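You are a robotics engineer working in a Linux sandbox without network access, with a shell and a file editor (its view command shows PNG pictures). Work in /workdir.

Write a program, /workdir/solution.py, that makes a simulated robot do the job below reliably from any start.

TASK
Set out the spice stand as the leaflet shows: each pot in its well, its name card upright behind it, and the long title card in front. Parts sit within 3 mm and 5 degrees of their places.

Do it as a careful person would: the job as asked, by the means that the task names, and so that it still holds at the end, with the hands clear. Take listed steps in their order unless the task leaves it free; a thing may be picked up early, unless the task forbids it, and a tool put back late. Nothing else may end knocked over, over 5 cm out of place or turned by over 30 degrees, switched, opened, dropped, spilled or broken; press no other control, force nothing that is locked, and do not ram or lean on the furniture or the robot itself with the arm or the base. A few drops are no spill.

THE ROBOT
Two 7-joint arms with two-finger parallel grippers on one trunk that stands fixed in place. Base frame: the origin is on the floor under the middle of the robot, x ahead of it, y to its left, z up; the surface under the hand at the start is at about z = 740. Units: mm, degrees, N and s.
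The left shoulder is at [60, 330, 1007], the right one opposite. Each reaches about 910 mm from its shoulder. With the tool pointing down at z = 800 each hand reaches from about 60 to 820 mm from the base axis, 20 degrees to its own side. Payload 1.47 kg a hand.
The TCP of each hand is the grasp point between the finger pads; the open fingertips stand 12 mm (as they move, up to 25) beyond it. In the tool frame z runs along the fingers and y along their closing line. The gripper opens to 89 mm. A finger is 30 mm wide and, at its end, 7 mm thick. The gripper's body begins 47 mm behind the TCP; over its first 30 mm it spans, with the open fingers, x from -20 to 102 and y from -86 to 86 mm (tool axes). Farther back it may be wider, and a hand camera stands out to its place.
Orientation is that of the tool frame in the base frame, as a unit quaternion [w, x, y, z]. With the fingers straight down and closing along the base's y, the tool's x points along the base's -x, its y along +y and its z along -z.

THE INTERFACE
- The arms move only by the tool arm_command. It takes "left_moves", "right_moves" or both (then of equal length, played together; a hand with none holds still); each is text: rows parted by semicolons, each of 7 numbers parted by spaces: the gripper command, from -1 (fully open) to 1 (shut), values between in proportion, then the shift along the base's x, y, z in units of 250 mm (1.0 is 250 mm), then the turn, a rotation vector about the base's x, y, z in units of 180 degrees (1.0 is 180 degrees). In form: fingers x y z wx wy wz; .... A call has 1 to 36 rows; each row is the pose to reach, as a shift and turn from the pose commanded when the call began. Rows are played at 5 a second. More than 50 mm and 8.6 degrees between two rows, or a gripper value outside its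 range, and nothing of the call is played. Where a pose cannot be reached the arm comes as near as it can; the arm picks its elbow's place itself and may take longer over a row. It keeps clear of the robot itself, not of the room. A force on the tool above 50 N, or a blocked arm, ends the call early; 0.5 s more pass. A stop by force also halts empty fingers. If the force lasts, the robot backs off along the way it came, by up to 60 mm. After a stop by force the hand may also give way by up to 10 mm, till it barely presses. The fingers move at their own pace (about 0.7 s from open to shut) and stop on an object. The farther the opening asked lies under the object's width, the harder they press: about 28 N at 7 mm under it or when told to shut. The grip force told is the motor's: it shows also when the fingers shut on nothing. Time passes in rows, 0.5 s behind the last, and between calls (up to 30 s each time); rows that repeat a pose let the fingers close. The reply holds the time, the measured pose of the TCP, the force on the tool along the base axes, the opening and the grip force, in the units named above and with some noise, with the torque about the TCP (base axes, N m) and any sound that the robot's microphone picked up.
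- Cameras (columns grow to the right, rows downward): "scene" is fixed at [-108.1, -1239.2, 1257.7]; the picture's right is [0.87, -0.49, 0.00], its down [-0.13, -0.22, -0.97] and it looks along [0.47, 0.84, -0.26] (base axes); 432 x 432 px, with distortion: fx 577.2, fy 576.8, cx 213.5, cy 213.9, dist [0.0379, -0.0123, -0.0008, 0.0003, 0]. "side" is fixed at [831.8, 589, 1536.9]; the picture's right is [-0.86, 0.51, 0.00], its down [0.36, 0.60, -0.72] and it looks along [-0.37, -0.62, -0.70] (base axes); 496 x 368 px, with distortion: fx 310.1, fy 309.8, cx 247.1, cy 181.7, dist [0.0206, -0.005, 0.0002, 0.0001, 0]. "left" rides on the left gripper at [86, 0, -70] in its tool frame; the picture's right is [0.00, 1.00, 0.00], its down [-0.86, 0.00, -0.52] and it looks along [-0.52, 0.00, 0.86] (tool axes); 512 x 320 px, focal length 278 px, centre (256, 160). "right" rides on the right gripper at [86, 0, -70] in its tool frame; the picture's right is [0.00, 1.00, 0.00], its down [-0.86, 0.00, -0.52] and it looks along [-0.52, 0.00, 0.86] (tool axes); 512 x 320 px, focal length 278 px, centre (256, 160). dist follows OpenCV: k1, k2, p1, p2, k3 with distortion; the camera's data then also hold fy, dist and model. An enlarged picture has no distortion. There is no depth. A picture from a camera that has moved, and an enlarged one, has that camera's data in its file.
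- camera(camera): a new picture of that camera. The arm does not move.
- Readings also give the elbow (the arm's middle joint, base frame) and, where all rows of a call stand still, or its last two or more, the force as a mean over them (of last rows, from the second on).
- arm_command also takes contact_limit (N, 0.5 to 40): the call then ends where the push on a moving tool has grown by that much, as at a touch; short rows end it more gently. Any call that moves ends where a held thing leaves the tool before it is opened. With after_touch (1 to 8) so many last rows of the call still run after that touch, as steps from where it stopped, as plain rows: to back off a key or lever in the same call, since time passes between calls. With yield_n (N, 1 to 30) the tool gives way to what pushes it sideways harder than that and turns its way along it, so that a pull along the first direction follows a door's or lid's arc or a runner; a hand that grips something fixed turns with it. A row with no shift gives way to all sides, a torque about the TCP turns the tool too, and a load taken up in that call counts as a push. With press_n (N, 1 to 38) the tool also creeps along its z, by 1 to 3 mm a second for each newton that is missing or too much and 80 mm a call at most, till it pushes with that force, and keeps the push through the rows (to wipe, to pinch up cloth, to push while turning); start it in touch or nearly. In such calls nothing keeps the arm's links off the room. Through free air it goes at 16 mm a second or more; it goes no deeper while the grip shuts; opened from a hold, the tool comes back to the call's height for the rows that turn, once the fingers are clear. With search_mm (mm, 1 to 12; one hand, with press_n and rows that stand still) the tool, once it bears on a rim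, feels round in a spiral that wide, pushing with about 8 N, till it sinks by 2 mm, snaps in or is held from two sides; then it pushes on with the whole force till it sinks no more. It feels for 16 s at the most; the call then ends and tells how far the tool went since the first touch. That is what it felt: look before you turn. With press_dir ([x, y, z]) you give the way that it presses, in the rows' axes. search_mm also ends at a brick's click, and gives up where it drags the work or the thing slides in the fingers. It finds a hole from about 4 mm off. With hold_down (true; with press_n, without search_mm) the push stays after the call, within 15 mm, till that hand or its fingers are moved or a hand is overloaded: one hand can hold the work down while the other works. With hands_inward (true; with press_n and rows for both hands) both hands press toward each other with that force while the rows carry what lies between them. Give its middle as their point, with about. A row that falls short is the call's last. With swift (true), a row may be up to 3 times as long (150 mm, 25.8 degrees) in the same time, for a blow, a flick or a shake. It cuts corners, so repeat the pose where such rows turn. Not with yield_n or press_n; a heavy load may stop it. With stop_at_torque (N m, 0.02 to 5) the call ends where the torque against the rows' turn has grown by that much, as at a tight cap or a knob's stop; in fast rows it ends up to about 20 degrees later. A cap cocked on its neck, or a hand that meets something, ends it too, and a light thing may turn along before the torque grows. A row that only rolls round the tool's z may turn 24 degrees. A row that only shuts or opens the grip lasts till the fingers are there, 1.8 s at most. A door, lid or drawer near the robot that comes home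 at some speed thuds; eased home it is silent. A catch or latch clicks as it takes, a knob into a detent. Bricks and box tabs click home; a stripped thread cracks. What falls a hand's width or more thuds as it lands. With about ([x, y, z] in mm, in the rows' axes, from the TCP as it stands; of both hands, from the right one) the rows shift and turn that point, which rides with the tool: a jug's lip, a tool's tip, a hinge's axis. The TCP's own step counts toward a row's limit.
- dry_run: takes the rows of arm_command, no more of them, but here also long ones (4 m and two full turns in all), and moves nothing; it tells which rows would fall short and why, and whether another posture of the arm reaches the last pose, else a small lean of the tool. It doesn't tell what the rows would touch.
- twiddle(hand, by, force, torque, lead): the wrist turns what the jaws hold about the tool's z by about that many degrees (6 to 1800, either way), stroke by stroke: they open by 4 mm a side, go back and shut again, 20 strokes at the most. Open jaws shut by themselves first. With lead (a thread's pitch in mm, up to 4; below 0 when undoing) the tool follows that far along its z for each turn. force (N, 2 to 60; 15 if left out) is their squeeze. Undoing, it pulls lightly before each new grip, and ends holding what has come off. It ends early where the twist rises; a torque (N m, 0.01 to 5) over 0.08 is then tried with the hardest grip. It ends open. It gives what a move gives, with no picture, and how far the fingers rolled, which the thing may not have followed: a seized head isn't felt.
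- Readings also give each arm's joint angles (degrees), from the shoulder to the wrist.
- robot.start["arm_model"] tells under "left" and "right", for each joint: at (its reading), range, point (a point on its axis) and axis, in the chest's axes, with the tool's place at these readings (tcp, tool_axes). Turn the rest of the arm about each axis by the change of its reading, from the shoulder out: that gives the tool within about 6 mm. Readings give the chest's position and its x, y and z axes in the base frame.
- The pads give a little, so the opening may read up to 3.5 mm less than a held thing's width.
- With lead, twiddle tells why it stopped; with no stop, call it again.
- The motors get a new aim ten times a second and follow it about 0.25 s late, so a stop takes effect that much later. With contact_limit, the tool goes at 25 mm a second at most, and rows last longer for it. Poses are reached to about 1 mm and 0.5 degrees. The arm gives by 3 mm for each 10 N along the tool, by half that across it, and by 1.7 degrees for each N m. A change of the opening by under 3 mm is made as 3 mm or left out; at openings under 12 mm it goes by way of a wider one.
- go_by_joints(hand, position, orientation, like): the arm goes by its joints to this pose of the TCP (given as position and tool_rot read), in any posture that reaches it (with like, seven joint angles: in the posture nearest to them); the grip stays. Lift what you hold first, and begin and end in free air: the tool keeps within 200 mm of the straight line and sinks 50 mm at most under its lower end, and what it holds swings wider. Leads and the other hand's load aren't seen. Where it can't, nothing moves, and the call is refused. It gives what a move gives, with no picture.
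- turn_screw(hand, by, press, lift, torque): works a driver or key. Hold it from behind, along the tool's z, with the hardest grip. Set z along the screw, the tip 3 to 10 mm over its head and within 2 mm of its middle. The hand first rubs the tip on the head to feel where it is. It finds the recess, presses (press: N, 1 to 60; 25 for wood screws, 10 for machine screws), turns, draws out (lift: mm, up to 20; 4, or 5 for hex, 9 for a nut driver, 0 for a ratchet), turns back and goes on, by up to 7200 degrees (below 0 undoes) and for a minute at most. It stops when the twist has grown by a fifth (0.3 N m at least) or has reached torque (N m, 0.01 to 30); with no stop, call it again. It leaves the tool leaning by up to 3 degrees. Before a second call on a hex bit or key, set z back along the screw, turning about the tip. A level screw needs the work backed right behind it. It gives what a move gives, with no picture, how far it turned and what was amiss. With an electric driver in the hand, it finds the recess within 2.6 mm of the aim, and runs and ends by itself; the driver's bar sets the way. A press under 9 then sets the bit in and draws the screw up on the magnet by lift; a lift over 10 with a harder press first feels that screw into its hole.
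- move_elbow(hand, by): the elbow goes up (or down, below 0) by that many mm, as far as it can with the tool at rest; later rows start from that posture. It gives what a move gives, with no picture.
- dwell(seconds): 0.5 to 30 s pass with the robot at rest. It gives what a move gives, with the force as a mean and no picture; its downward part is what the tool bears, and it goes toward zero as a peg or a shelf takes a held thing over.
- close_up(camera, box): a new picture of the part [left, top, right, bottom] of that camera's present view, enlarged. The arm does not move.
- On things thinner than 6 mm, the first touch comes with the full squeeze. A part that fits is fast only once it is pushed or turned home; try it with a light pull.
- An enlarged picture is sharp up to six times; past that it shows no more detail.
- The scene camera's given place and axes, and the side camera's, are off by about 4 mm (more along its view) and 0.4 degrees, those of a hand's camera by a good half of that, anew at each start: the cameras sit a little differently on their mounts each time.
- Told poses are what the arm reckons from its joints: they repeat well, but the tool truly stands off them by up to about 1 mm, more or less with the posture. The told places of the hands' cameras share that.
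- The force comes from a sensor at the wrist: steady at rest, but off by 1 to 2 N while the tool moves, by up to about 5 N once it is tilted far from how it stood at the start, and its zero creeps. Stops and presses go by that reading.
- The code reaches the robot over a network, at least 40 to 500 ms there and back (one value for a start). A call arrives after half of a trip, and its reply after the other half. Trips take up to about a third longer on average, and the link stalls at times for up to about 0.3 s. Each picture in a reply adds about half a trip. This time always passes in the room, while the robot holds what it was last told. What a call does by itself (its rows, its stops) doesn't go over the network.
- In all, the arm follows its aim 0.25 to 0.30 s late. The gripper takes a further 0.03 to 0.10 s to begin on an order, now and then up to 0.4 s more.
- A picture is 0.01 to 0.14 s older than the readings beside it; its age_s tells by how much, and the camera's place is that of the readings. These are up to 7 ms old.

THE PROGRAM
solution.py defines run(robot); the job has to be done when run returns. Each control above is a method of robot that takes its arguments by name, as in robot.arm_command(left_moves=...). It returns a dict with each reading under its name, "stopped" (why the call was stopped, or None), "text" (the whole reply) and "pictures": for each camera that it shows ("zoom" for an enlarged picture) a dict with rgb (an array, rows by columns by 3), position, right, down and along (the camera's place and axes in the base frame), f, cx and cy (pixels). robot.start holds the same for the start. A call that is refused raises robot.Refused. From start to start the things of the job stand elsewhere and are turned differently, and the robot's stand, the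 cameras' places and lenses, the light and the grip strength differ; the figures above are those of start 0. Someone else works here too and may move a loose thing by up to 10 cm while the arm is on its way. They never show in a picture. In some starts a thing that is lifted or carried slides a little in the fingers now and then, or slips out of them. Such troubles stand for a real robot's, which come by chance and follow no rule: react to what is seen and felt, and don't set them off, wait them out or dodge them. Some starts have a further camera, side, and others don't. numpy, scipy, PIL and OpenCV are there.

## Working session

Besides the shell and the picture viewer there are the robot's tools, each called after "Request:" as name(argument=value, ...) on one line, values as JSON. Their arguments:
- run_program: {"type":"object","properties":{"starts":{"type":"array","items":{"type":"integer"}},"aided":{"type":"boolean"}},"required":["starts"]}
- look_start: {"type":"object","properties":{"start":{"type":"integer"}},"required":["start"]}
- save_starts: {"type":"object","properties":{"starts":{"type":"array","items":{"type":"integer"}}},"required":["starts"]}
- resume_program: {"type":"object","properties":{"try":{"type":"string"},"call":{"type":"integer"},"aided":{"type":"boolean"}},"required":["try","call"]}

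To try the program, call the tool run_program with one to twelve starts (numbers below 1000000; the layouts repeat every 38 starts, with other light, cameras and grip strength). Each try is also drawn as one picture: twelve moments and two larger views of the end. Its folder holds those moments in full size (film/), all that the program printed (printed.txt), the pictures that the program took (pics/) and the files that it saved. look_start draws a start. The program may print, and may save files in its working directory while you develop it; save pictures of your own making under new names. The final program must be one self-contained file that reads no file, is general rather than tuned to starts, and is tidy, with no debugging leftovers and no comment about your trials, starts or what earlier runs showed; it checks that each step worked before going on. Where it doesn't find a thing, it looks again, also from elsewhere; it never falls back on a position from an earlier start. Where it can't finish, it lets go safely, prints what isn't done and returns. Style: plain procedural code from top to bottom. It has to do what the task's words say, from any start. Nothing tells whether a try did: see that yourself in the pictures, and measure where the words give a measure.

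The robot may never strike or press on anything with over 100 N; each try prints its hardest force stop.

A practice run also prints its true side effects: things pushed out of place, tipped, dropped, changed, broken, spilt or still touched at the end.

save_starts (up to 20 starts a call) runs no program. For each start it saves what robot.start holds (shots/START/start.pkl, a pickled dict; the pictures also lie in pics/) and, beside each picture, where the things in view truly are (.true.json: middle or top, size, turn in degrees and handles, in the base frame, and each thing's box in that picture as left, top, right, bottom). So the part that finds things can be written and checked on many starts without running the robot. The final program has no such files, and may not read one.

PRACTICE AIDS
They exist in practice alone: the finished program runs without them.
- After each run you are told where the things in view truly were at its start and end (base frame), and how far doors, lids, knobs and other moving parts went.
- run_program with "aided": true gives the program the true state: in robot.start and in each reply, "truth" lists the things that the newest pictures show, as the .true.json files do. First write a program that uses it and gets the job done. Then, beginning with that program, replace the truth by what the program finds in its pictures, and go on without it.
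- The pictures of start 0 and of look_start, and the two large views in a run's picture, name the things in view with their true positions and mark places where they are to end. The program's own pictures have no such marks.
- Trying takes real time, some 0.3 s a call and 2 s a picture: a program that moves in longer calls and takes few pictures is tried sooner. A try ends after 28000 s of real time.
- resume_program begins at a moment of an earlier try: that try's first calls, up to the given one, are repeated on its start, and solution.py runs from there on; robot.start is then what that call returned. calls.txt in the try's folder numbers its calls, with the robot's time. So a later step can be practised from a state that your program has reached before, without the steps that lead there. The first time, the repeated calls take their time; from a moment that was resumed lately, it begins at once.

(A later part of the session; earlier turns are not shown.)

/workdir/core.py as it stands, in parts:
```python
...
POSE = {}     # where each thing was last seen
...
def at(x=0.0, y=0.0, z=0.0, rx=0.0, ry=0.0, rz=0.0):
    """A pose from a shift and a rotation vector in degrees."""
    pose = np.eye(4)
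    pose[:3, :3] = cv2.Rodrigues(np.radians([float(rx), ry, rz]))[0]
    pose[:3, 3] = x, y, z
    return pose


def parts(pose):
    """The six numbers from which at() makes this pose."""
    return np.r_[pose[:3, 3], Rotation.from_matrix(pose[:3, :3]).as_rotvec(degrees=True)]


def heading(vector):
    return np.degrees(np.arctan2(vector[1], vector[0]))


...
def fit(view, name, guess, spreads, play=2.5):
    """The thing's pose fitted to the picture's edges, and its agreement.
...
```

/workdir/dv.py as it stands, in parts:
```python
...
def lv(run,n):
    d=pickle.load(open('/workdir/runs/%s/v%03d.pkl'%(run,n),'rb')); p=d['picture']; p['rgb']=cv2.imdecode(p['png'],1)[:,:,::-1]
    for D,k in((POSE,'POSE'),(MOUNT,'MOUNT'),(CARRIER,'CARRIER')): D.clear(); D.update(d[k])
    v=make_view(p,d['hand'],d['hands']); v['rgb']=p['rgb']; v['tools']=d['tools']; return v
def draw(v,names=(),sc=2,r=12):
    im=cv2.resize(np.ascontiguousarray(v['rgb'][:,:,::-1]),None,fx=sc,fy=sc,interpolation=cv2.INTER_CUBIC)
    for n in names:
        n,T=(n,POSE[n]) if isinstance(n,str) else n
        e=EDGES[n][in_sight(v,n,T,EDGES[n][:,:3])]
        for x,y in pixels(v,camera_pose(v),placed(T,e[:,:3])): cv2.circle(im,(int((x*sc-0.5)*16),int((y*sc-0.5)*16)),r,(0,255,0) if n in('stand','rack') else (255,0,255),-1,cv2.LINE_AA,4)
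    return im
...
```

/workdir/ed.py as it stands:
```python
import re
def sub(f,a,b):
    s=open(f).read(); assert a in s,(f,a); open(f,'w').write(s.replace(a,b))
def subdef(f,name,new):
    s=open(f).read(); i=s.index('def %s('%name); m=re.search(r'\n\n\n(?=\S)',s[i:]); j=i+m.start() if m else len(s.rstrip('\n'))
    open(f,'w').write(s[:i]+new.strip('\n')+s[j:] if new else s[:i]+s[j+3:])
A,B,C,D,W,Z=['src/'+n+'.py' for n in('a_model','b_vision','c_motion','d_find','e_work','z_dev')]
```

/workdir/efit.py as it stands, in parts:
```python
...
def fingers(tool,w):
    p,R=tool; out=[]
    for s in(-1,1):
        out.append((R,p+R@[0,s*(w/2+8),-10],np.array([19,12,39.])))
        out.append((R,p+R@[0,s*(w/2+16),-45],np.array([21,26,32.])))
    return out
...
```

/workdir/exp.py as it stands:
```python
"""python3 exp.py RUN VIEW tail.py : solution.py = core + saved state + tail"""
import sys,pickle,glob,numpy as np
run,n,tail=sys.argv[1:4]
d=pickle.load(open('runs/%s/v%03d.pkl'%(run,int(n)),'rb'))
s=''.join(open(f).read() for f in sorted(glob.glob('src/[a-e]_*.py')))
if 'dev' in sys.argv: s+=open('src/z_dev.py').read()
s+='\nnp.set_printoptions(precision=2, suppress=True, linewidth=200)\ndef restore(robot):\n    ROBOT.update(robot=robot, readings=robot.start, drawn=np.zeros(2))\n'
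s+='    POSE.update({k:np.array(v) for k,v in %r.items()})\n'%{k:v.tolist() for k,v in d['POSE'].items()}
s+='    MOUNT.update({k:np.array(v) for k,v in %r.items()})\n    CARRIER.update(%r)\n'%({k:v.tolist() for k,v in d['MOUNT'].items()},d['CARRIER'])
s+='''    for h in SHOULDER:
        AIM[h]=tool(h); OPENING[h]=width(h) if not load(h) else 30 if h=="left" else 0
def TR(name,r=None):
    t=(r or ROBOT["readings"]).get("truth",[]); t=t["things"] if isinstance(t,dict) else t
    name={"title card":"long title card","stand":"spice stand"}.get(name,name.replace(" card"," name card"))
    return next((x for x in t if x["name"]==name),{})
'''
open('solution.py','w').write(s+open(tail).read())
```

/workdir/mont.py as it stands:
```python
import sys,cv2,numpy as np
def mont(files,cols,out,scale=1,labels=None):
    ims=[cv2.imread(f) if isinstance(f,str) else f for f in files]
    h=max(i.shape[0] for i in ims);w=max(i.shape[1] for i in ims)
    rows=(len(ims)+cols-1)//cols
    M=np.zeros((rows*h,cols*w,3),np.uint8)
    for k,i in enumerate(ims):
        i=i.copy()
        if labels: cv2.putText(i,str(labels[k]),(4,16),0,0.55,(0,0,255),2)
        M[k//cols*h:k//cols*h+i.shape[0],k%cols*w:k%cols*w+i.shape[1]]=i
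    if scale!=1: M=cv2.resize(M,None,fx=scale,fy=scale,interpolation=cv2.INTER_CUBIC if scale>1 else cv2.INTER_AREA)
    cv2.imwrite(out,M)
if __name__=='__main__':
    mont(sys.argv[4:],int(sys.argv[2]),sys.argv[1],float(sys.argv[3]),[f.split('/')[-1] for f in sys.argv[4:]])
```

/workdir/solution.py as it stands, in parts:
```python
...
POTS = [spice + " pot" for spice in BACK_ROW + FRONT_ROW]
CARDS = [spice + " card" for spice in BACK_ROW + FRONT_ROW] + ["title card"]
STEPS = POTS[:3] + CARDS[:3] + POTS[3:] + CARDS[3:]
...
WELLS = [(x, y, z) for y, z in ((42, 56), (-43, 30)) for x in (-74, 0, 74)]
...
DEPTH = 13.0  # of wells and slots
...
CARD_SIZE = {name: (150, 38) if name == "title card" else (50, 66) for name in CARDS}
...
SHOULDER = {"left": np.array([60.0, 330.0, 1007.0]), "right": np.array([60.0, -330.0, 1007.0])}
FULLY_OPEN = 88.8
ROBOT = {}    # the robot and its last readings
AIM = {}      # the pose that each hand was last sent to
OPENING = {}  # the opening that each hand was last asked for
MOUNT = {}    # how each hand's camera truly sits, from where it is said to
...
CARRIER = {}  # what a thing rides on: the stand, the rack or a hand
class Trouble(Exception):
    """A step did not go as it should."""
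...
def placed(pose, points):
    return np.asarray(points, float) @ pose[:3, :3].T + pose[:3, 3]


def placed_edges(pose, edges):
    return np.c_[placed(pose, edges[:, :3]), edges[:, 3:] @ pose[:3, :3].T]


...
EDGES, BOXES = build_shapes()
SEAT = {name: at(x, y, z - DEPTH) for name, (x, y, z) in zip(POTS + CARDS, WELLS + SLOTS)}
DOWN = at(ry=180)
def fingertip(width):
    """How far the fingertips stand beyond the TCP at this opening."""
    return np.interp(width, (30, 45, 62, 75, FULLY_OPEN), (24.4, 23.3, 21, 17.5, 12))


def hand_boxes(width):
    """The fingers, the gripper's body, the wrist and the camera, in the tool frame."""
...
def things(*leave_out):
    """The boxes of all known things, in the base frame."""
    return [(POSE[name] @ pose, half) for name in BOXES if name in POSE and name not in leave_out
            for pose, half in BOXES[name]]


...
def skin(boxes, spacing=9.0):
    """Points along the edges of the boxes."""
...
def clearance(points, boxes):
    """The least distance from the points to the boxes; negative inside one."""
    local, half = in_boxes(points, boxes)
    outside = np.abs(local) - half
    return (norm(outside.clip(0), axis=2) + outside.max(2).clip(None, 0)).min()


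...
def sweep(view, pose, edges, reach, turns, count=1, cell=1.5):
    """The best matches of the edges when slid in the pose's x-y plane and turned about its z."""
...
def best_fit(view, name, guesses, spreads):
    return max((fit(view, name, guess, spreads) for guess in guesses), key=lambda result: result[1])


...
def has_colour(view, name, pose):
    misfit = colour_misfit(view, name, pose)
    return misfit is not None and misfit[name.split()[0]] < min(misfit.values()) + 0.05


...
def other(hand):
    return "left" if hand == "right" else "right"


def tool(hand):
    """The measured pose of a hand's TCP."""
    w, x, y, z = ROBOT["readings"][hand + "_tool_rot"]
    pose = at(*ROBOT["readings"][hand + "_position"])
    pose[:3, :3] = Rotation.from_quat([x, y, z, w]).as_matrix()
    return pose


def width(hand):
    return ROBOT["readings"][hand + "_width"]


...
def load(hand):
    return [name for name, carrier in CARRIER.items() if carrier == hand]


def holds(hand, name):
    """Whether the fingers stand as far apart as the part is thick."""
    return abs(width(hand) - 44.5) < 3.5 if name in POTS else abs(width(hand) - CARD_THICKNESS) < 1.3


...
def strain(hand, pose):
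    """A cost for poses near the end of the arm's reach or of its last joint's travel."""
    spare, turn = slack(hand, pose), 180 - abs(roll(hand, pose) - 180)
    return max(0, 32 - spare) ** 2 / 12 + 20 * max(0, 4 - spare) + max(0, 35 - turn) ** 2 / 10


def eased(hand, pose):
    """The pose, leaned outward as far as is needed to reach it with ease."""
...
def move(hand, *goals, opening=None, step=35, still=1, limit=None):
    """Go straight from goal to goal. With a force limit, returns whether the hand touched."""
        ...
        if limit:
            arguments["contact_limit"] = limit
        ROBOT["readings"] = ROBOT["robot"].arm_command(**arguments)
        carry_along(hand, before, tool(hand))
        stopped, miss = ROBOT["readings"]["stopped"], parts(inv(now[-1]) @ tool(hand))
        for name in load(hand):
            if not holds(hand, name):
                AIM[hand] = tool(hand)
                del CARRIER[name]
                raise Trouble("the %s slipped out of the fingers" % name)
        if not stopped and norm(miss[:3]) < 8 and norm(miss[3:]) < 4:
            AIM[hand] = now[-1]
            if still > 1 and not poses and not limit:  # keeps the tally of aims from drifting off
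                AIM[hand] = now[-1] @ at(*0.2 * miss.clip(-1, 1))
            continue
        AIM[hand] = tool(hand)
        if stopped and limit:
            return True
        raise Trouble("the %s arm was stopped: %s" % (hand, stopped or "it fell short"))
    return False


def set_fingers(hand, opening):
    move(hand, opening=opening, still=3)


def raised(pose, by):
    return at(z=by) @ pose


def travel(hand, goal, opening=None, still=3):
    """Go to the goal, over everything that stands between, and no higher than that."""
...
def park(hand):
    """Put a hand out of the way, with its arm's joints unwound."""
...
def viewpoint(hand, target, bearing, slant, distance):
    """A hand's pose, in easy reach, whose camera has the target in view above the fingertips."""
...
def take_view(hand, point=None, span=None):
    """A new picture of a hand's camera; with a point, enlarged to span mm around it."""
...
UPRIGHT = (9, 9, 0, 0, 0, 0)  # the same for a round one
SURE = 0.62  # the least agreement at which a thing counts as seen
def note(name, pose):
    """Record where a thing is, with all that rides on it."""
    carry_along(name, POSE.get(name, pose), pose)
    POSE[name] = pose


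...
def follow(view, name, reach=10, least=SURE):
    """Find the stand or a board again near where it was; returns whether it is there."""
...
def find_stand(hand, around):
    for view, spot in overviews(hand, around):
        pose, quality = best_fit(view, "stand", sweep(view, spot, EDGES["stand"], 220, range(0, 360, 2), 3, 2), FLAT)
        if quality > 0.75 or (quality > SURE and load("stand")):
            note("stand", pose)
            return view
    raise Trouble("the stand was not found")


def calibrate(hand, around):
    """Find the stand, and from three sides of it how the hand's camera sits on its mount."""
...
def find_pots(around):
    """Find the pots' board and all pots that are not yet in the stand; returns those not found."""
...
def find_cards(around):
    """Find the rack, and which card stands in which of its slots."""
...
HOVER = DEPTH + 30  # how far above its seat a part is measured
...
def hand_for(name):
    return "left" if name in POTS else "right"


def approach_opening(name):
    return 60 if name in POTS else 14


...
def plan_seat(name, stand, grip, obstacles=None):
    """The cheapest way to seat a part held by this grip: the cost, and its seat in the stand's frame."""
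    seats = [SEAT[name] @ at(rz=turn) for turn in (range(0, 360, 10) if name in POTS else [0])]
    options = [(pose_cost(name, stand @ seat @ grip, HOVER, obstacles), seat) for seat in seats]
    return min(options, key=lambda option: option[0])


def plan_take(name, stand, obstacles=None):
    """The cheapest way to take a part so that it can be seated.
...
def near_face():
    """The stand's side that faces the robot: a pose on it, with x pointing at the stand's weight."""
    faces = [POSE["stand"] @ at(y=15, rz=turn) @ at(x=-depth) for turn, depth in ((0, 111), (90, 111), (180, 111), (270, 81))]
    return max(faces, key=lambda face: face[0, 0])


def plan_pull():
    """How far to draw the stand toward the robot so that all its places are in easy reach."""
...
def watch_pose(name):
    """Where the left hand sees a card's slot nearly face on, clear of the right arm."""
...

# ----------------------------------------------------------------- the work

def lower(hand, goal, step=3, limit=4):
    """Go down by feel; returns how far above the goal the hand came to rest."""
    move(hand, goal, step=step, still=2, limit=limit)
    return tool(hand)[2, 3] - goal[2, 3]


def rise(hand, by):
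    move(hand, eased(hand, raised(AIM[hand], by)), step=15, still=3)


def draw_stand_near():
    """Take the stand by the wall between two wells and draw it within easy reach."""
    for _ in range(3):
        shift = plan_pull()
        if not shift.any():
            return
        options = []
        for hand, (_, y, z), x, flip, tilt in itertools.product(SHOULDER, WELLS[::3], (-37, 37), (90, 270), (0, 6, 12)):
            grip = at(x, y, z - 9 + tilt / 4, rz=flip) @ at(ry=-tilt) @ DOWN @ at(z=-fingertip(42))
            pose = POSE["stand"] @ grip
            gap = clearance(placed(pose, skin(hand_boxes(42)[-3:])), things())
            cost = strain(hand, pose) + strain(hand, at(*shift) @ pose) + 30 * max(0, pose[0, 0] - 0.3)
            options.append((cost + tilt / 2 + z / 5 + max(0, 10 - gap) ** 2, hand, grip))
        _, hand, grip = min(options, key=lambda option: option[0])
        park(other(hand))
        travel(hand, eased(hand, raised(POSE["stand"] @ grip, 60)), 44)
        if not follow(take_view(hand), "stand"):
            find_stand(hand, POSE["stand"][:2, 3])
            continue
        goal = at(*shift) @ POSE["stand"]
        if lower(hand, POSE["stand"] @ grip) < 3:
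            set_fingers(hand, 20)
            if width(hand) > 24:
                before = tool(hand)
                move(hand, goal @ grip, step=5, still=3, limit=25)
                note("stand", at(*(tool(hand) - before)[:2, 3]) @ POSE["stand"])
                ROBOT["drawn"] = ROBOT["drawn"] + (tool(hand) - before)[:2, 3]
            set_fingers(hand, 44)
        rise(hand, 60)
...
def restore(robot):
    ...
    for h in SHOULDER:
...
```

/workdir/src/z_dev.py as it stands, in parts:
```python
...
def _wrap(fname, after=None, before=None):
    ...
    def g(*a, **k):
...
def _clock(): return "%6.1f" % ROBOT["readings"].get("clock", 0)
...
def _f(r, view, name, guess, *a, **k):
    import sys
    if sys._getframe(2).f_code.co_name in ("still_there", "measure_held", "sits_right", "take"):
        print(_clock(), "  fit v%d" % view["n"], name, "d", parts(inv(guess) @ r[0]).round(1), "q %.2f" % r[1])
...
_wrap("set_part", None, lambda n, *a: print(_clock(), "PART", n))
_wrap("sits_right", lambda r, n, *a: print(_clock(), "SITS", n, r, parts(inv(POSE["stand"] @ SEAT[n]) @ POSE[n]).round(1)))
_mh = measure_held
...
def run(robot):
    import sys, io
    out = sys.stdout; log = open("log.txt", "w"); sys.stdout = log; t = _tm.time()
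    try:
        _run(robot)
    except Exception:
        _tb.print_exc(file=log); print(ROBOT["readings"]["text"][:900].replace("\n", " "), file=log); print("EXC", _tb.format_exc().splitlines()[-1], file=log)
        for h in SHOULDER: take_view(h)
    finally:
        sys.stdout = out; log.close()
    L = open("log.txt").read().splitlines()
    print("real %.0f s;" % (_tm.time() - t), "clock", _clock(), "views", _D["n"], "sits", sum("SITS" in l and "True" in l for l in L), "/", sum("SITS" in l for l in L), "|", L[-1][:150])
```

```bash
cd /workdir && grep -n "fit v" runs/014_start20/log.txt | tail -14 | cut -c1-130; grep -v "  mv" runs/014_start31/log.txt | grep -B8 Traceback | cut -c1-140; grep -v "  mv" runs/014_start5/log.txt | grep -B8 -A8 False | cut -c1-140; python3 - <<'E'
from dv import *
ims=[]
for r,n in (('014_start20',64),('014_start20',62),('014_start20',61),('014_start31',33),('014_start31',32),('014_start5',24)):
    v=lv(r,n); ims.append(draw(v,list(POSE),512/v['rgb'].shape[1]))
mont(ims,3,'v/a.png',1,list(range(6)))
E
```

```text
344: 466.9   fit v56 stand [568.9  80.5 741.2   0.   -0.1  86. ] q 0.87
345: 466.9   fit v56 title card d [ 0.8 -0.  -0.9  0.3 -0.2 -0. ] q 0.96
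348: 473.8   fit v57 stand [569.2  79.1 740.    0.    0.   86.3] q 0.92
356: 482.5   fit v58 stand [569.4  78.9 740.    0.    0.   86.2] q 0.89
357: 482.5   fit v59 stand [569.2  80.5 740.6   0.2   0.1  85.9] q 0.90
358: 482.5   fit v59 title card [655.7  72.7 790.6  -0.2   0.3  86.2] q 0.93
366: 491.6   fit v60 stand [568.9  80.5 741.1   0.   -0.1  86. ] q 0.87
367: 491.6   fit v60 title card d [ 0.3 -0.  -1.   0.3 -0.1 -0. ] q 0.97
370: 493.7   fit v61 stand [569.2  79.1 740.    0.    0.   86.3] q 0.92
378: 502.5   fit v62 stand [569.2  79.1 740.    0.    0.   86.3] q 0.90
379: 502.5   fit v63 stand [568.9  80.6 740.9   0.2   0.1  85.9] q 0.89
380: 502.5   fit v63 title card [655.5  73.2 790.2   0.2   0.3  86.3] q 0.94
388: 511.4   fit v64 stand [568.7  80.5 741.4   0.   -0.   86. ] q 0.86
389: 511.4   fit v64 title card d [ 0.1  0.  -1.4  0.2  0.1  0. ] q 0.97
 268.1   fit v31 sumac card d [-0.4  0.1 -0.4 -0.3  0.1  0.1] q 0.93
 268.1 SITS sumac card True [-0.4  0.1 -0.4 -0.3  0.1  0.1]
 268.1 PART paprika pot
 276.1   fit v32 paprika pot d [ 0.  -0.4  0.   0.   0.   0. ] q 0.93
 280.4   lower short -0.2
 290.0   fit v33 stand [583.  -68.  740.   -0.   -0.  -90.9] q 0.92
 290.0   fit v33 paprika pot d [ 1.   1.  -1.  -0.2  1.4  0. ] q 0.41
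 290.0   fit v33 paprika pot [540.   14.9 799.4  -0.7   2.1  38.9] q 0.45
Traceback (most recent call last):
```

View /workdir/v/a.png

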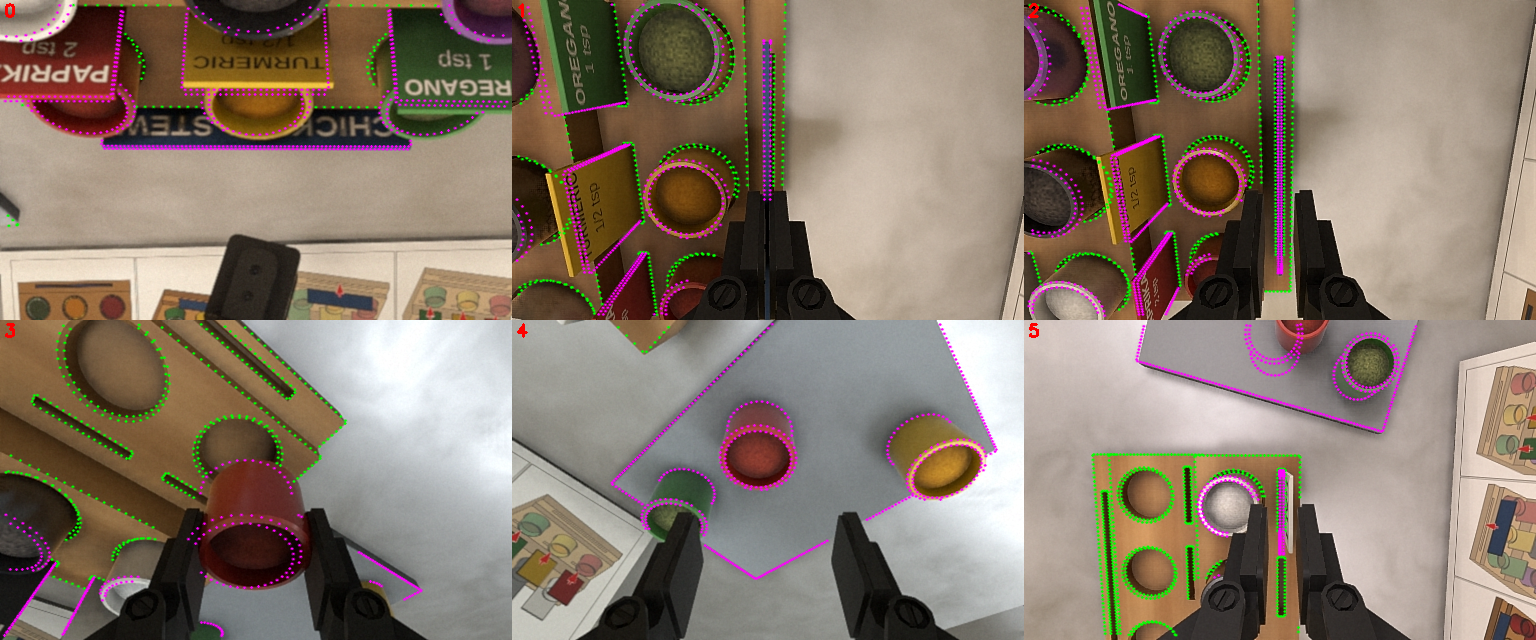

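```bash
cd /workdir && grep MOUNT runs/014_start*/log.txt; python3 - <<'E'
from dv import *
v=lv('014_start31',33); n='paprika pot'
print(parts(inv(v['tools']['left'])@POSE[n]))
a=draw(v,[],3)[380:860,500:1050]; b=draw(v,[n],3)[380:860,500:1050]
g=POSE[n]@at(rz=heading((inv(POSE[n])@v['tools']['left'])[:,1])-90)
for dy in (-2,-1,0,1,2):
    p,q=fit(v,n,g@at(0,dy,0),(5,1.5,5,.5,6,0),2.5); print(dy,parts(inv(g)@p),q)
L=np.linalg.norm(np.stack(np.gradient(v['image'],axis=(0,1))),axis=(0,3)); c=cv2.resize(np.repeat((L*3000).clip(0,255).astype(np.uint8)[...,None],3,2),None,fx=3,fy=3)[380:860,500:1050]
cv2.imwrite('v/a.png',np.hstack([a,b,c]))
E
```

```text
runs/014_start1/log.txt:  35.2 MOUNT left [ 2.45 -1.57  1.18 -0.02  0.02  0.07]
runs/014_start1/log.txt:  63.2 MOUNT right [ 0.53 -2.14  3.33 -0.08 -0.11 -0.08]
runs/014_start17/log.txt:  28.6 MOUNT left [-1.63 -1.1  -0.02 -0.07  0.17  0.12]
runs/014_start17/log.txt:  58.6 MOUNT right [ 0.28  0.99 -1.77  0.06  0.06  0.03]
runs/014_start20/log.txt:  26.8 MOUNT left [ 1.43  3.44 -1.34  0.05 -0.22 -0.24]
runs/014_start20/log.txt:  53.7 MOUNT right [ 0.39 -1.05  3.01 -0.07  0.12  0.07]
runs/014_start31/log.txt:  28.7 MOUNT left [ 0.2   0.48 -2.05 -0.14  0.03  0.05]
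runs/014_start31/log.txt:  57.5 MOUNT right [ 0.82 -1.48 -0.15  0.18 -0.07 -0.08]
runs/014_start5/log.txt:  28.4 MOUNT left [-2.9  -0.31  1.5  -0.02  0.07  0.2 ]
runs/014_start5/log.txt:  57.7 MOUNT right [-0.78  1.61 -2.92 -0.09 -0.13  0.05]
runs/014_start8/log.txt:  27.8 MOUNT left [-0.49  3.14 -2.09  0.09  0.2   0.36]
runs/014_start8/log.txt:  56.2 MOUNT right [ 0.24 -2.19 -2.4   0.34  0.16  0.24]
[   7.9    -3.99   41.69   -0.23 -174.96    0.5 ]
-2 [ 0.13 -1.3  -0.95  0.12  1.12  0.  ] 0.2185649871826172
-1 [ 0.37 -0.27 -0.71 -0.07  1.58 -0.  ] 0.30444779992103577
0 [-0.04  1.23 -0.42  0.06  1.56  0.  ] 0.4216368496417999
1 [-0.34  2.32  0.12 -0.16  0.21 -0.  ] 0.3703596889972687
2 [-0.86  4.43  1.56 -0.13 -0.78  0.  ] 0.7079938054084778
```

View /workdir/v/a.png

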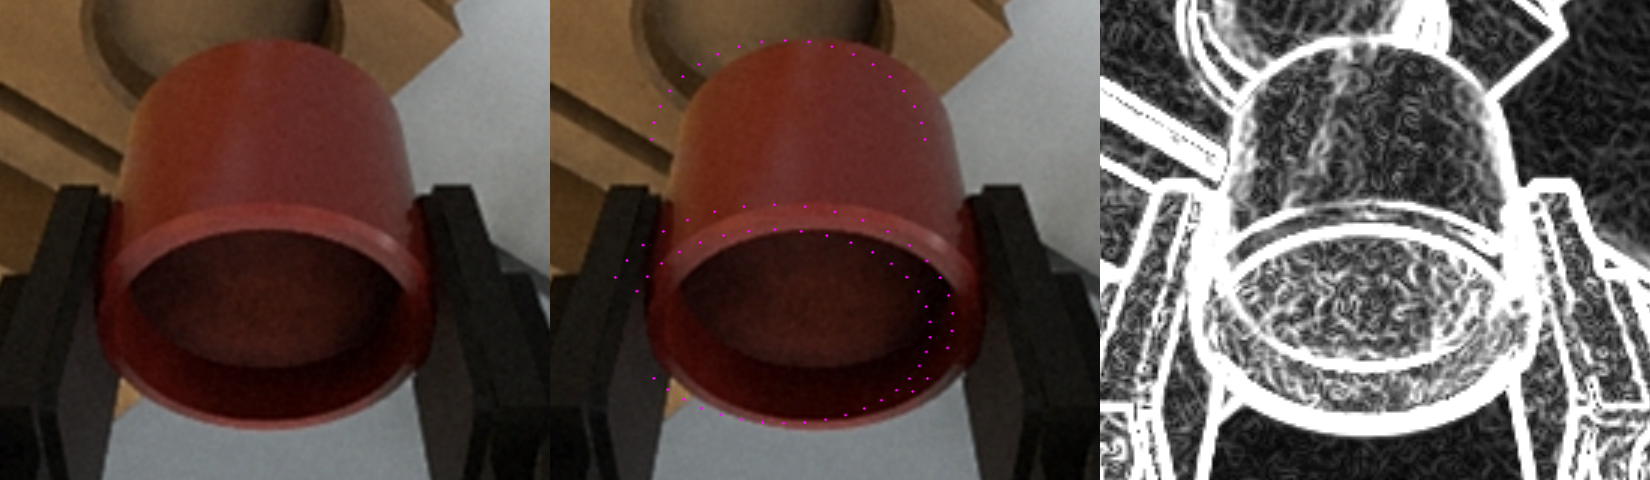

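```bash
cd /workdir && grep -B16 Traceback runs/014_start31/log.txt | cut -c1-140; grep -A1 "^<run_path>" runs/014_start31/log.txt | tail -1 | cut -c1-300
```

```text
 268.1 SITS sumac card True [-0.4  0.1 -0.4 -0.3  0.1  0.1]
 268.1 PART paprika pot
 271.6   mv r [ 400. -400. 1020.] e [0.3 0.  0.5] 0.4 sl 273 roll 326 w 12.8 F [-0.  0.  0.] elb 1280  
 276.1   mv l [681. 125. 864.] e [-5.5  4.7  0.7] 0.3 sl 71 roll 69 w 59.6 F [-1.  0.  0.] elb 1174  
 276.1   fit v32 paprika pot d [ 0.  -0.4  0.   0.   0.   0. ] q 0.93
 277.6   mv l [681. 125. 834.] e [-6.   4.2  0.3] 0.3 sl 74 roll 69 w 59.6 F [-1.  0.  0.] elb 1161  
 280.4   mv l [681. 124. 794.] e [-5.2  4.2  0.6] 0.3 sl 78 roll 69 w 59.6 F [-1.  0.  0.] elb 1148  
 280.4   lower short -0.2
 282.0   mv l [681. 124. 794.] e [0. 0. 0.] 0.0 sl 78 roll 69 w 44.3 F [-1.  0.  1.] elb 1148  
 283.6   mv l [680. 125. 809.] e [-5.2  4.5  0.5] 0.2 sl 78 roll 69 w 44.3 F [-1.  1. -1.] elb 1155  
 285.4   mv l [681. 125. 873.] e [-5.8  4.9  0.2] 0.2 sl 69 roll 69 w 44.3 F [-1.  1. -1.] elb 1176  
 288.0   mv l [541.  19. 873.] e [-3.7  5.2  0. ] 0.3 sl 146 roll 72 w 44.3 F [-1.  0. -1.] elb 1235  
 290.0   mv l [541.  20. 842.] e [-4.8  5.6  0.5] 0.3 sl 152 roll 73 w 44.3 F [-1.  0. -1.] elb 1226  
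 290.0   fit v33 stand [583.  -68.  740.   -0.   -0.  -90.9] q 0.92
 290.0   fit v33 paprika pot d [ 1.   1.  -1.  -0.2  1.4  0. ] q 0.41
 290.0   fit v33 paprika pot [540.   14.9 799.4  -0.7   2.1  38.9] q 0.45
Traceback (most recent call last):
clock: 290.0 left_position: [541.3, 19.7, 842.1] left_tool_rot: [0.04, -0.333, 0.942, 0.012] left_wrist_force: [-0.6, 0.3, -0.6] left_mean force: [-0.54, 0.23, -0.86] left_ft_torque: [-0.05, -0.09, 0.0] left_width: 44.3 left_grasp_force: 27.4 left_joint angles: [71.9, 34.5, -44.0, 102.6, 24.0, 51.8,
```

```bash
cd /workdir && cat > e3.py <<'E'
from ed import *
s=open(C).read()
i=s.index('        if not stopped and norm(miss[:3]) < 8'); j=s.index('    return False',i)
s=s[:i]+'''        AIM[hand] = now[-1]
        if stopped or (not limit and (norm(miss[:3]) > 1.8 or norm(miss[3:]) > 1.2)):
            AIM[hand] = tool(hand)
        elif still > 1 and not poses and not limit:  # keeps the tally of aims from drifting off
            AIM[hand] = now[-1] @ at(*0.2 * miss)
        if stopped and limit:
            return True
        if stopped or norm(miss[:3]) > 8 or norm(miss[3:]) > 4:
            AIM[hand] = tool(hand)
            raise Trouble("the %s arm was stopped: %s" % (hand, stopped or "it fell short"))
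'''+s[j:]
s=s.replace('''                del CARRIER[name]
''','''                del CARRIER[name]
                ROBOT["lost at"] = POSE.pop(name)
''')
open(C,'w').write(s)
sub(D,'''            note("stand", pose)
            return view
''','''            if "stand" not in POSE or norm((pose - POSE["stand"])[:2, 3]) > 15:
                ROBOT["home"] = pose
            note("stand", pose)
            return view
''')
s=open(W).read()
s=s[:s.index('# ----------------------------------------------------------------- the work')]+'''# ----------------------------------------------------------------- the work

def lower(hand, goal, step=3, limit=4):
    """Go down by feel; returns how far above the goal the hand came to rest."""
    move(hand, goal, step=step, still=2, limit=limit)
    return tool(hand)[2, 3] - goal[2, 3]


def rise(hand, by):
    move(hand, eased(hand, raised(AIM[hand], by)), step=15, still=3)


def stand_view(hand):
    """A new view of the stand, in which it has been measured again."""
    view = take_view(hand)
    if not follow(view, "stand"):
        raise Trouble("the stand is not where it was")
    return view


def draw_stand_near():
    """Take the stand by the wall between two empty wells and draw it within easy reach."""
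    filled = [SEAT[name][:2, 3] for name in load("stand") if name in POTS]
    walls = [(x, y, z) for _, y, z in WELLS[::3] for x in (-37, 37) if all(norm(well - (x, y)) > 40 for well in filled)]
    hands = [hand for hand in SHOULDER if not load(hand)]
    shift, options = plan_pull(), []
    if not walls or not shift.any():
        return
    for hand, (x, y, z), flip, tilt in itertools.product(hands, walls, (90, 270), (0, 6, 12)):
        grip = at(x, y, z - 9 + tilt / 4, rz=flip) @ at(ry=-tilt) @ DOWN @ at(z=-fingertip(42))
        pose = POSE["stand"] @ grip
        gap = clearance(placed(pose, skin(hand_boxes(42)[-3:])), things())
        cost = strain(hand, pose) + strain(hand, at(*shift) @ pose) + 30 * max(0, pose[0, 0] - 0.3)
        options.append((cost + tilt / 2 + z / 5 + max(0, 10 - gap) ** 2, hand, grip))
    _, hand, grip = min(options, key=lambda option: option[0])
    park(other(hand))
    travel(hand, eased(hand, raised(POSE["stand"] @ grip, 60)), 44)
    stand_view(hand)
    goal = at(*shift) @ POSE["stand"]
    if lower(hand, POSE["stand"] @ grip) < 3:
        set_fingers(hand, 20)
        if width(hand) > 24:
            before = tool(hand)
            move(hand, goal @ grip, step=5, still=3, limit=25)
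            note("stand", at(*(tool(hand) - before)[:2, 3]) @ POSE["stand"])
        set_fingers(hand, 44)
    rise(hand, 60)
    stand_view(hand)
    if norm((POSE["stand"] - goal)[:2, 3]) > 15:
        raise Trouble("the stand did not come along")


def push_stand_back():
    """Ease the stand back to where it was drawn from, with two fingertips on its near face."""
    shift, face = at(*(ROBOT["home"] - POSE["stand"])[:2, 3]), near_face()
    if shift[:3, 3] @ face[:3, 0] < 10:
        return
    pose = face @ at(z=12, ry=-16) @ DOWN @ at(15, 0, -fingertip(75))
    hand = min(SHOULDER, key=lambda hand: strain(hand, pose) + strain(hand, shift @ pose))
    grip, away = inv(POSE["stand"]) @ pose, at(*-18 * face[:3, 0])
    park(other(hand))
    travel(hand, raised(away @ pose, 110), 75)
    stand_view(hand)
    before = POSE["stand"]
    move(hand, raised(away @ before @ grip, 50), step=20, still=0)
    if lower(hand, away @ before @ grip, 5) < 3:
        move(hand, at(*-8 * face[:3, 0]) @ before @ grip, step=3, still=0, limit=25)
        move(hand, shift @ before @ grip, step=PUSH_STEP, still=3, limit=25)
        note("stand", at(*(tool(hand) - before @ grip)[:2, 3]) @ before)
    move(hand, away @ AIM[hand], step=3, still=0)
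    rise(hand, 110)
    stand_view(hand)
    if (ROBOT["home"] - POSE["stand"])[:3, 3] @ face[:3, 0] > 20:
        raise Trouble("the stand did not slide back")


PUSH_STEP = 1.5


def still_there(view, name):
    """Look at a part from above before taking it; returns whether it is where it was."""
    before, carrier = POSE[name], CARRIER.get(name)
    if carrier == "stand" and not follow(view, "stand"):
        raise Trouble("the stand is not where it was")
    if carrier == "rack" and not follow(view, "rack"):
        find_cards(POSE["rack"][:2, 3])
        return False
    if not carrier:
        pose, quality = fit(view, name, before, UPRIGHT, 4)
        if quality < 0.7 or not has_colour(view, name, pose):
            if name in find_pots(before[:2, 3]):
                raise Trouble("the %s was not found" % name)
            return False
        POSE[name] = pose
    return norm((POSE[name] - before)[:3, 3]) < 6


def take(name):
    """Pick a part up."""
    hand = hand_for(name)
    for _ in range(5):
        _, turn, grip = plan_take(name, POSE["stand"], things(name))
        travel(hand, eased(hand, raised(POSE[name] @ turn @ grip, 70)), approach_opening(name))
        if not still_there(take_view(hand), name):
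            continue
        move(hand, eased(hand, raised(POSE[name] @ turn @ grip, 40)), step=15, still=0)
        if lower(hand, POSE[name] @ turn @ grip, 5, 6) < 3:
            set_fingers(hand, 30 if name in POTS else 0)
            if holds(hand, name):
                POSE[name], CARRIER[name] = tool(hand) @ inv(grip), hand
                move(hand, raised(AIM[hand], DEPTH + 2), step=6)
                return
            set_fingers(hand, approach_opening(name))
        rise(hand, 70)
    raise Trouble("the %s could not be taken" % name)


def watch(name):
    """A close view of a card and the stand, from the left hand, tied to the stand's known pose."""
    view = take_view("left", placed(POSE["stand"] @ SEAT[name], (0, 0, HOVER)), 250)
    guesses = [POSE["stand"]] + sweep(view, POSE["stand"], EDGES["stand"], 8, [0])
    pose, quality = best_fit(view, "stand", guesses, (3, 3, 1.5, 0.15, 0.15, 0.4))
    if quality < SURE:
        raise Trouble("the stand is not where it was")
    view["pose"] = POSE["stand"] @ inv(pose) @ view["pose"]
    return view


def measure_held(name):
    """Measure the stand, and how the part lies in the fingers."""
    hand = hand_for(name)
    view = stand_view(hand)
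    if name in POTS:
        guess = POSE[name] @ at(rz=heading((inv(POSE[name]) @ tool(hand))[:, 1]) - 90)
        spreads = (5, 0.7, 5, 0.5, 6, 0)
        pose, quality = fit(view, name, guess, spreads, 4)
        if quality < 0.8:
            slid = [guess @ at(x, 0, z + 30, ry=turn) @ at(z=-30)
                    for x in (-7, 0, 7) for z in (-12, -6, 0, 6, 12) for turn in (-14, 0, 14)]
            pose, quality = best_fit(view, name, [pose] + slid, spreads)
        pose = pose @ inv(guess) @ POSE[name]
    else:
        view = watch(name)
        face = POSE[name] @ at(z=CARD_SIZE[name][1] / 2, rx=90)
        edges = placed_edges(inv(face) @ POSE[name], EDGES[name])
        slid = sweep(view, face, edges, 25, np.arange(-30, 31, 1.5), 2, 1)
        pose, quality = best_fit(view, name, [POSE[name]] + [pose @ inv(face) @ POSE[name] for pose in slid],
                                 (5, 0.05, 5, 0.02, 5, 0.02))
    if quality < 0.45:
        raise Trouble("the %s is not seen in the fingers" % name)
    POSE[name] = pose


def seating(name, seat, lift):
    """The hand's pose that brings the part it holds this far above its seat."""
    return raised(POSE["stand"] @ seat, lift) @ inv(POSE[name]) @ tool(hand_for(name))


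def steady_card():
    """Stand a card on its edge: the fingers close in without gripping it, and open again."""
    move("right", opening=4.2, still=7)
    set_fingers("right", 13)


def seat_part(name):
    """Bring the held part over its place, set it in and let go."""
    hand = hand_for(name)
    _, seat = plan_seat(name, POSE["stand"], inv(POSE[name]) @ tool(hand), things(name))
    travel(hand, eased(hand, seating(name, seat, HOVER)))
    for _ in range(6):
        expected = seating(name, seat, 0)
        measure_held(name)
        change = parts(inv(expected) @ seating(name, seat, 0))
        if norm(change[:3]) > 6 or norm(change[3:]) > 4:
            travel(hand, eased(hand, seating(name, seat, HOVER)))
            continue
        move(hand, seating(name, seat, DEPTH + 6), step=8)
        goal = seating(name, seat, 0.3)
        short = lower(hand, goal, 2.5)
        if 1.5 < short < DEPTH - 4:
            short = lower(hand, goal, 1.5, 7)
        if short < 1.5:
            CARRIER[name] = "stand"
            set_fingers(hand, approach_opening(name) - 1)
            POSE[name] = POSE["stand"] @ seat
            if name in CARDS:
                steady_card()
            move(hand, raised(AIM[hand], 28), step=10, still=0)
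            rise(hand, 40)
            return
        move(hand, eased(hand, raised(AIM[hand], HOVER - short)), step=8, still=3)
    raise Trouble("the %s does not go into its place" % name)


def how_it_sits(view, name):
    """What a view from above shows of a part in its place: "right", "leaning" or "unseen"."""
    seat = POSE["stand"] @ SEAT[name]
    if name in POTS:
        pose, quality = fit(view, name, seat, (2, 2, 1, 1, 1, 0), 3)
    else:
        guesses = [seat @ at(rx=lean) for lean in (0, -5, 5)]
        pose, quality = best_fit(view, name, guesses, (1.2, 0.5, 0.7, 1.5, 0.7, 0.2))
    off = parts(inv(seat) @ pose)
    if quality < 0.5 or norm(off[:3]) > 3:
        return "unseen"
    POSE[name] = pose
    return "leaning" if name in CARDS and abs(off[3]) > 2.2 else "right"


def straighten(name):
    """Reach down over a card that leans in its slot, and stand it up."""
    POSE[name] = POSE["stand"] @ SEAT[name]
    grip, tall = plan_take(name, POSE["stand"], things(name))[2], CARD_SIZE[name][1] > 50
    pose = raised(POSE[name] @ grip, 10 * tall)
    travel("right", eased("right", raised(pose, 40)), 20 if tall else 14)
    if lower("right", pose, 3, 3) < 3:
        steady_card()
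    move("right", raised(AIM["right"], 20), step=10, still=0)
    rise("right", 40)


def check_part(name):
    """Look closely at a part in its place and mend what is amiss; returns whether it sat right."""
    hand, seat = hand_for(name), POSE["stand"] @ SEAT[name]
    state = "unseen"
    if norm((tool(hand) - seat)[:2, 3]) < 60:
        state = how_it_sits(stand_view(hand), name)
    for bearing in (70, 20):
        if state == "unseen":
            park(other(hand))
            travel(hand, viewpoint(hand, placed(seat, (0, 0, 40)), bearing * (1 if hand == "left" else -1), 18, 200))
            state = how_it_sits(stand_view(hand), name)
    if state == "leaning":
        straighten(name)
    if state == "unseen":
        del CARRIER[name]
        ROBOT["lost at"] = POSE.pop(name)
    return state == "right"


def find_lost(name):
    if name in POTS and name not in find_pots(ROBOT["lost at"][:2, 3]):
        return
    raise Trouble("the %s was not found" % name)


def set_part(name):
    """Get a part into its place, from wherever it is, and see that it sits right."""
    for _ in range(5):
        if CARRIER.get(name) == "stand":
            if check_part(name):
                return
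            continue
        if name not in POSE:
            park("right")
            find_lost(name)
        if name in POTS:
            park("right")
        else:
            travel("left", watch_pose(name), FULLY_OPEN)
        if name not in load(hand_for(name)):
            take(name)
        seat_part(name)
    raise Trouble("the %s does not sit right" % name)


def inspect():
    """Look the whole stand over; returns the parts that are not seen to sit right."""
    park("left")
    travel("right", viewpoint("right", placed(POSE["stand"], (0, 0, 60)), -80, 18, 270), FULLY_OPEN)
    view = stand_view("right")
    return [name for name in STEPS if how_it_sits(view, name) != "right"]


def regroup():
    """After any trouble: lift the hands clear, and find the stand again."""
    for hand in ("right", "left"):
        park(hand)
    find_stand("right" if load("left") else "left", POSE["stand"][:2, 3])
    park("right")


def persist(step, *arguments):
    """Do a step; after trouble, regroup and try again."""
    for _ in range(3):
        try:
            return step(*arguments)
        except (Trouble, ROBOT["robot"].Refused) as trouble:
            print("trying again:", trouble)
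            regroup()
            if step is set_part:
                persist(draw_stand_near)
    return step(*arguments)


def run(robot):
    ROBOT.update(robot=robot, readings=robot.start)
    for hand in SHOULDER:
        AIM[hand], OPENING[hand], MOUNT[hand] = tool(hand), FULLY_OPEN, at()
    for hand in SHOULDER:
        park(hand)
    calibrate("left", (650, 20))
    x, y = POSE["stand"][:2, 3]
    if find_pots((x, y + 245)):
        raise Trouble("the pots were not all found")
    park("left")
    calibrate("right", (x, y))
    find_cards((x, y - 270))
    persist(draw_stand_near)
    for name in STEPS:
        persist(set_part, name)
    for name in persist(inspect):
        persist(set_part, name)
    persist(push_stand_back)
    for name in persist(inspect):
        persist(set_part, name)
    for hand in ("right", "left"):
        park(hand)
'''
open(W,'w').write(s)
sub(Z,'''_wrap("sits_right", lambda r, n, *a: print(_clock(), "SITS", n, r, parts(inv(POSE["stand"] @ SEAT[n]) @ POSE[n]).round(1)))''',
'''def _tr(name):
    t = ROBOT["readings"].get("truth", []); t = t["things"] if isinstance(t, dict) else t
    name = {"title card": "long title card"}.get(name, name.replace(" card", " name card"))
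    return next(("TRUE tilt %s" % x["tilt"] for x in t if x["name"] == name), "")
_wrap("how_it_sits", lambda r, v, n: print(_clock(), "SITS v%d" % v["n"], n, r, parts(inv(POSE["stand"] @ SEAT[n]) @ POSE[n]).round(1), _tr(n)))
_wrap("inspect", lambda r: print(_clock(), "INSPECT", r))
_wrap("straighten", None, lambda n: print(_clock(), "STRAIGHTEN", n))
_wrap("regroup", None, lambda: print(_clock(), "REGROUP", ROBOT["readings"]["text"].replace("\\n", " ")[-900:-150]))''')
sub(Z,'"measure_held", "sits_right", "take")','"measure_held", "how_it_sits", "take")')
sub(Z,'''"sits", sum("SITS" in l and "True" in l for l in L), "/", sum("SITS" in l for l in L), "|", L[-1][:150])''',
 '''"|", [l.split("INSPECT")[1] for l in L if "INSPECT" in l], "straighten", sum("STRAIGHTEN" in l for l in L), [l[14:90] for l in L if l.startswith("trying")], L[-1][:150] if "EXC" in L[-1] else "")''')
E
python3 e3.py && cat > x2.py <<'E'
def run(robot):
    global PUSH_STEP
    restore(robot)
    for a in ("left","right"): park(a)
    T=lambda: [TR(n).get("tilt") for n in CARDS]
    bad=inspect(); print(bad,T())
    for n in bad: set_part(n)
    print(inspect(),T())
    for step in (1,1.5,2.5,4):
        PUSH_STEP=step
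        ROBOT["home"]=at(28)@POSE["stand"]
        push_stand_back()
        bad=inspect(); print("step",step,bad,T(),parts(POSE["stand"]))
        for n in bad: set_part(n)
E
python3 exp.py 014_start20 64 x2.py dev; sed -i 's/^def run(robot):\n    global//' solution.py; python3 - <<'E'
s=open('/workdir/solution.py').read()
s+='''
_x=run
def run(robot):
    import sys
    out=sys.stdout; sys.stdout=open("log.txt","w")
    try: _x(robot)
    finally:
        sys.stdout.close(); sys.stdout=out
        print("".join(l for l in open("log.txt") if not l.lstrip()[0].isdigit()))
'''
open('/workdir/solution.py','w').write(s)
E
```

```text
(no output)
```

Request:
resume_program(try="014_start20", call=283, aided=true)

```text
start 20: the program crashed; ended at 618 s after 63 calls; force stops 0; side effects: none; picture: runs/019_start20/film.png
truly, at the start (base frame, mm): spice stand middle [686.0, 74.0, 768.0], turned 87.0 degrees; paprika pot middle [666.0, 278.0, 771.0], turned -84.0 degrees; paprika name card middle [766.0, -290.0, 785.0], turned -83.0 degrees; turmeric pot middle [577.0, 351.0, 771.0], turned -84.0 degrees; turmeric name card middle [748.0, -147.0, 785.0], turned -83.0 degrees; oregano pot middle [745.0, 287.0, 771.0], turned -84.0 degrees; oregano name card middle [668.0, -157.0, 785.0], turned -83.0 degrees; salt pot middle [664.0, 347.0, 771.0], turned -151.0 degrees; salt name card middle [686.0, -300.0, 785.0], turned -83.0 degrees; pepper pot middle [586.0, 269.0, 771.0], turned -84.0 degrees; pepper name card middle [757.0, -218.0, 785.0], turned -83.0 degrees; sumac pot middle [736.0, 368.0, 771.0], turned -84.0 degrees; sumac name card middle [677.0, -229.0, 785.0], turned -83.0 degrees; long title card middle [598.0, -239.0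, 771.0], turned -83.0 degrees; blue lead middle [606.0, -610.0, 743.0]; grey pot board middle [661.0, 319.0, 746.0], turned -84.0 degrees
truly, at the end (base frame, mm): spice stand middle [569.0, 79.0, 768.0], turned 86.0 degrees; paprika pot middle [607.0, 3.0, 776.0], turned -108.0 degrees; paprika name card middle [568.0, 6.0, 790.0], turned 86.0 degrees; turmeric pot middle [612.0, 77.0, 776.0], turned -108.0 degrees; turmeric name card middle [573.0, 79.0, 790.0], turned 86.0 degrees; oregano pot middle [617.0, 150.0, 776.0], turned -98.0 degrees; oregano name card middle [581.0, 153.0, 790.0], turned 86.0 degrees; salt pot middle [523.0, 9.0, 802.0], turned 175.0 degrees; salt name card middle [484.0, 11.0, 816.0], turned 86.0 degrees; pepper pot middle [526.0, 82.0, 802.0], turned -108.0 degrees; pepper name card middle [489.0, 84.0, 816.0], turned 86.0 degrees; sumac pot middle [533.0, 156.0, 802.0], turned -109.0 degrees; sumac name card middle [493.0, 158.0, 816.0], turned 87.0 degrees; long title card middle [656.0, 73.0, 765.0], turned 86.0 degrees; grey pot board middle [661.0, 319.0, 746.0], turned -84.0 degrees; spice stand leaflet middle [934.0, 65.0, 873.0], turned -90.0 degrees
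['pepper card', 'turmeric card', 'oregano card'] [0, 6, 0, 0, 6, 6, 0]

Traceback (most recent call last):
  File "solution.py", line 1196, in run
    try: _x(robot)
         ~~^^^^^^^
  File "solution.py", line 1183, in run
    for n in bad: set_part(n)
                  ~~~~~~~~^^^
  File "solution.py", line 1110, in g
    r = f(*a, **k)
  File "solution.py", line 1045, in set_part
    raise Trouble("the %s does not sit right" % name)
<run_path>.Trouble: the oregano card does not sit right
```

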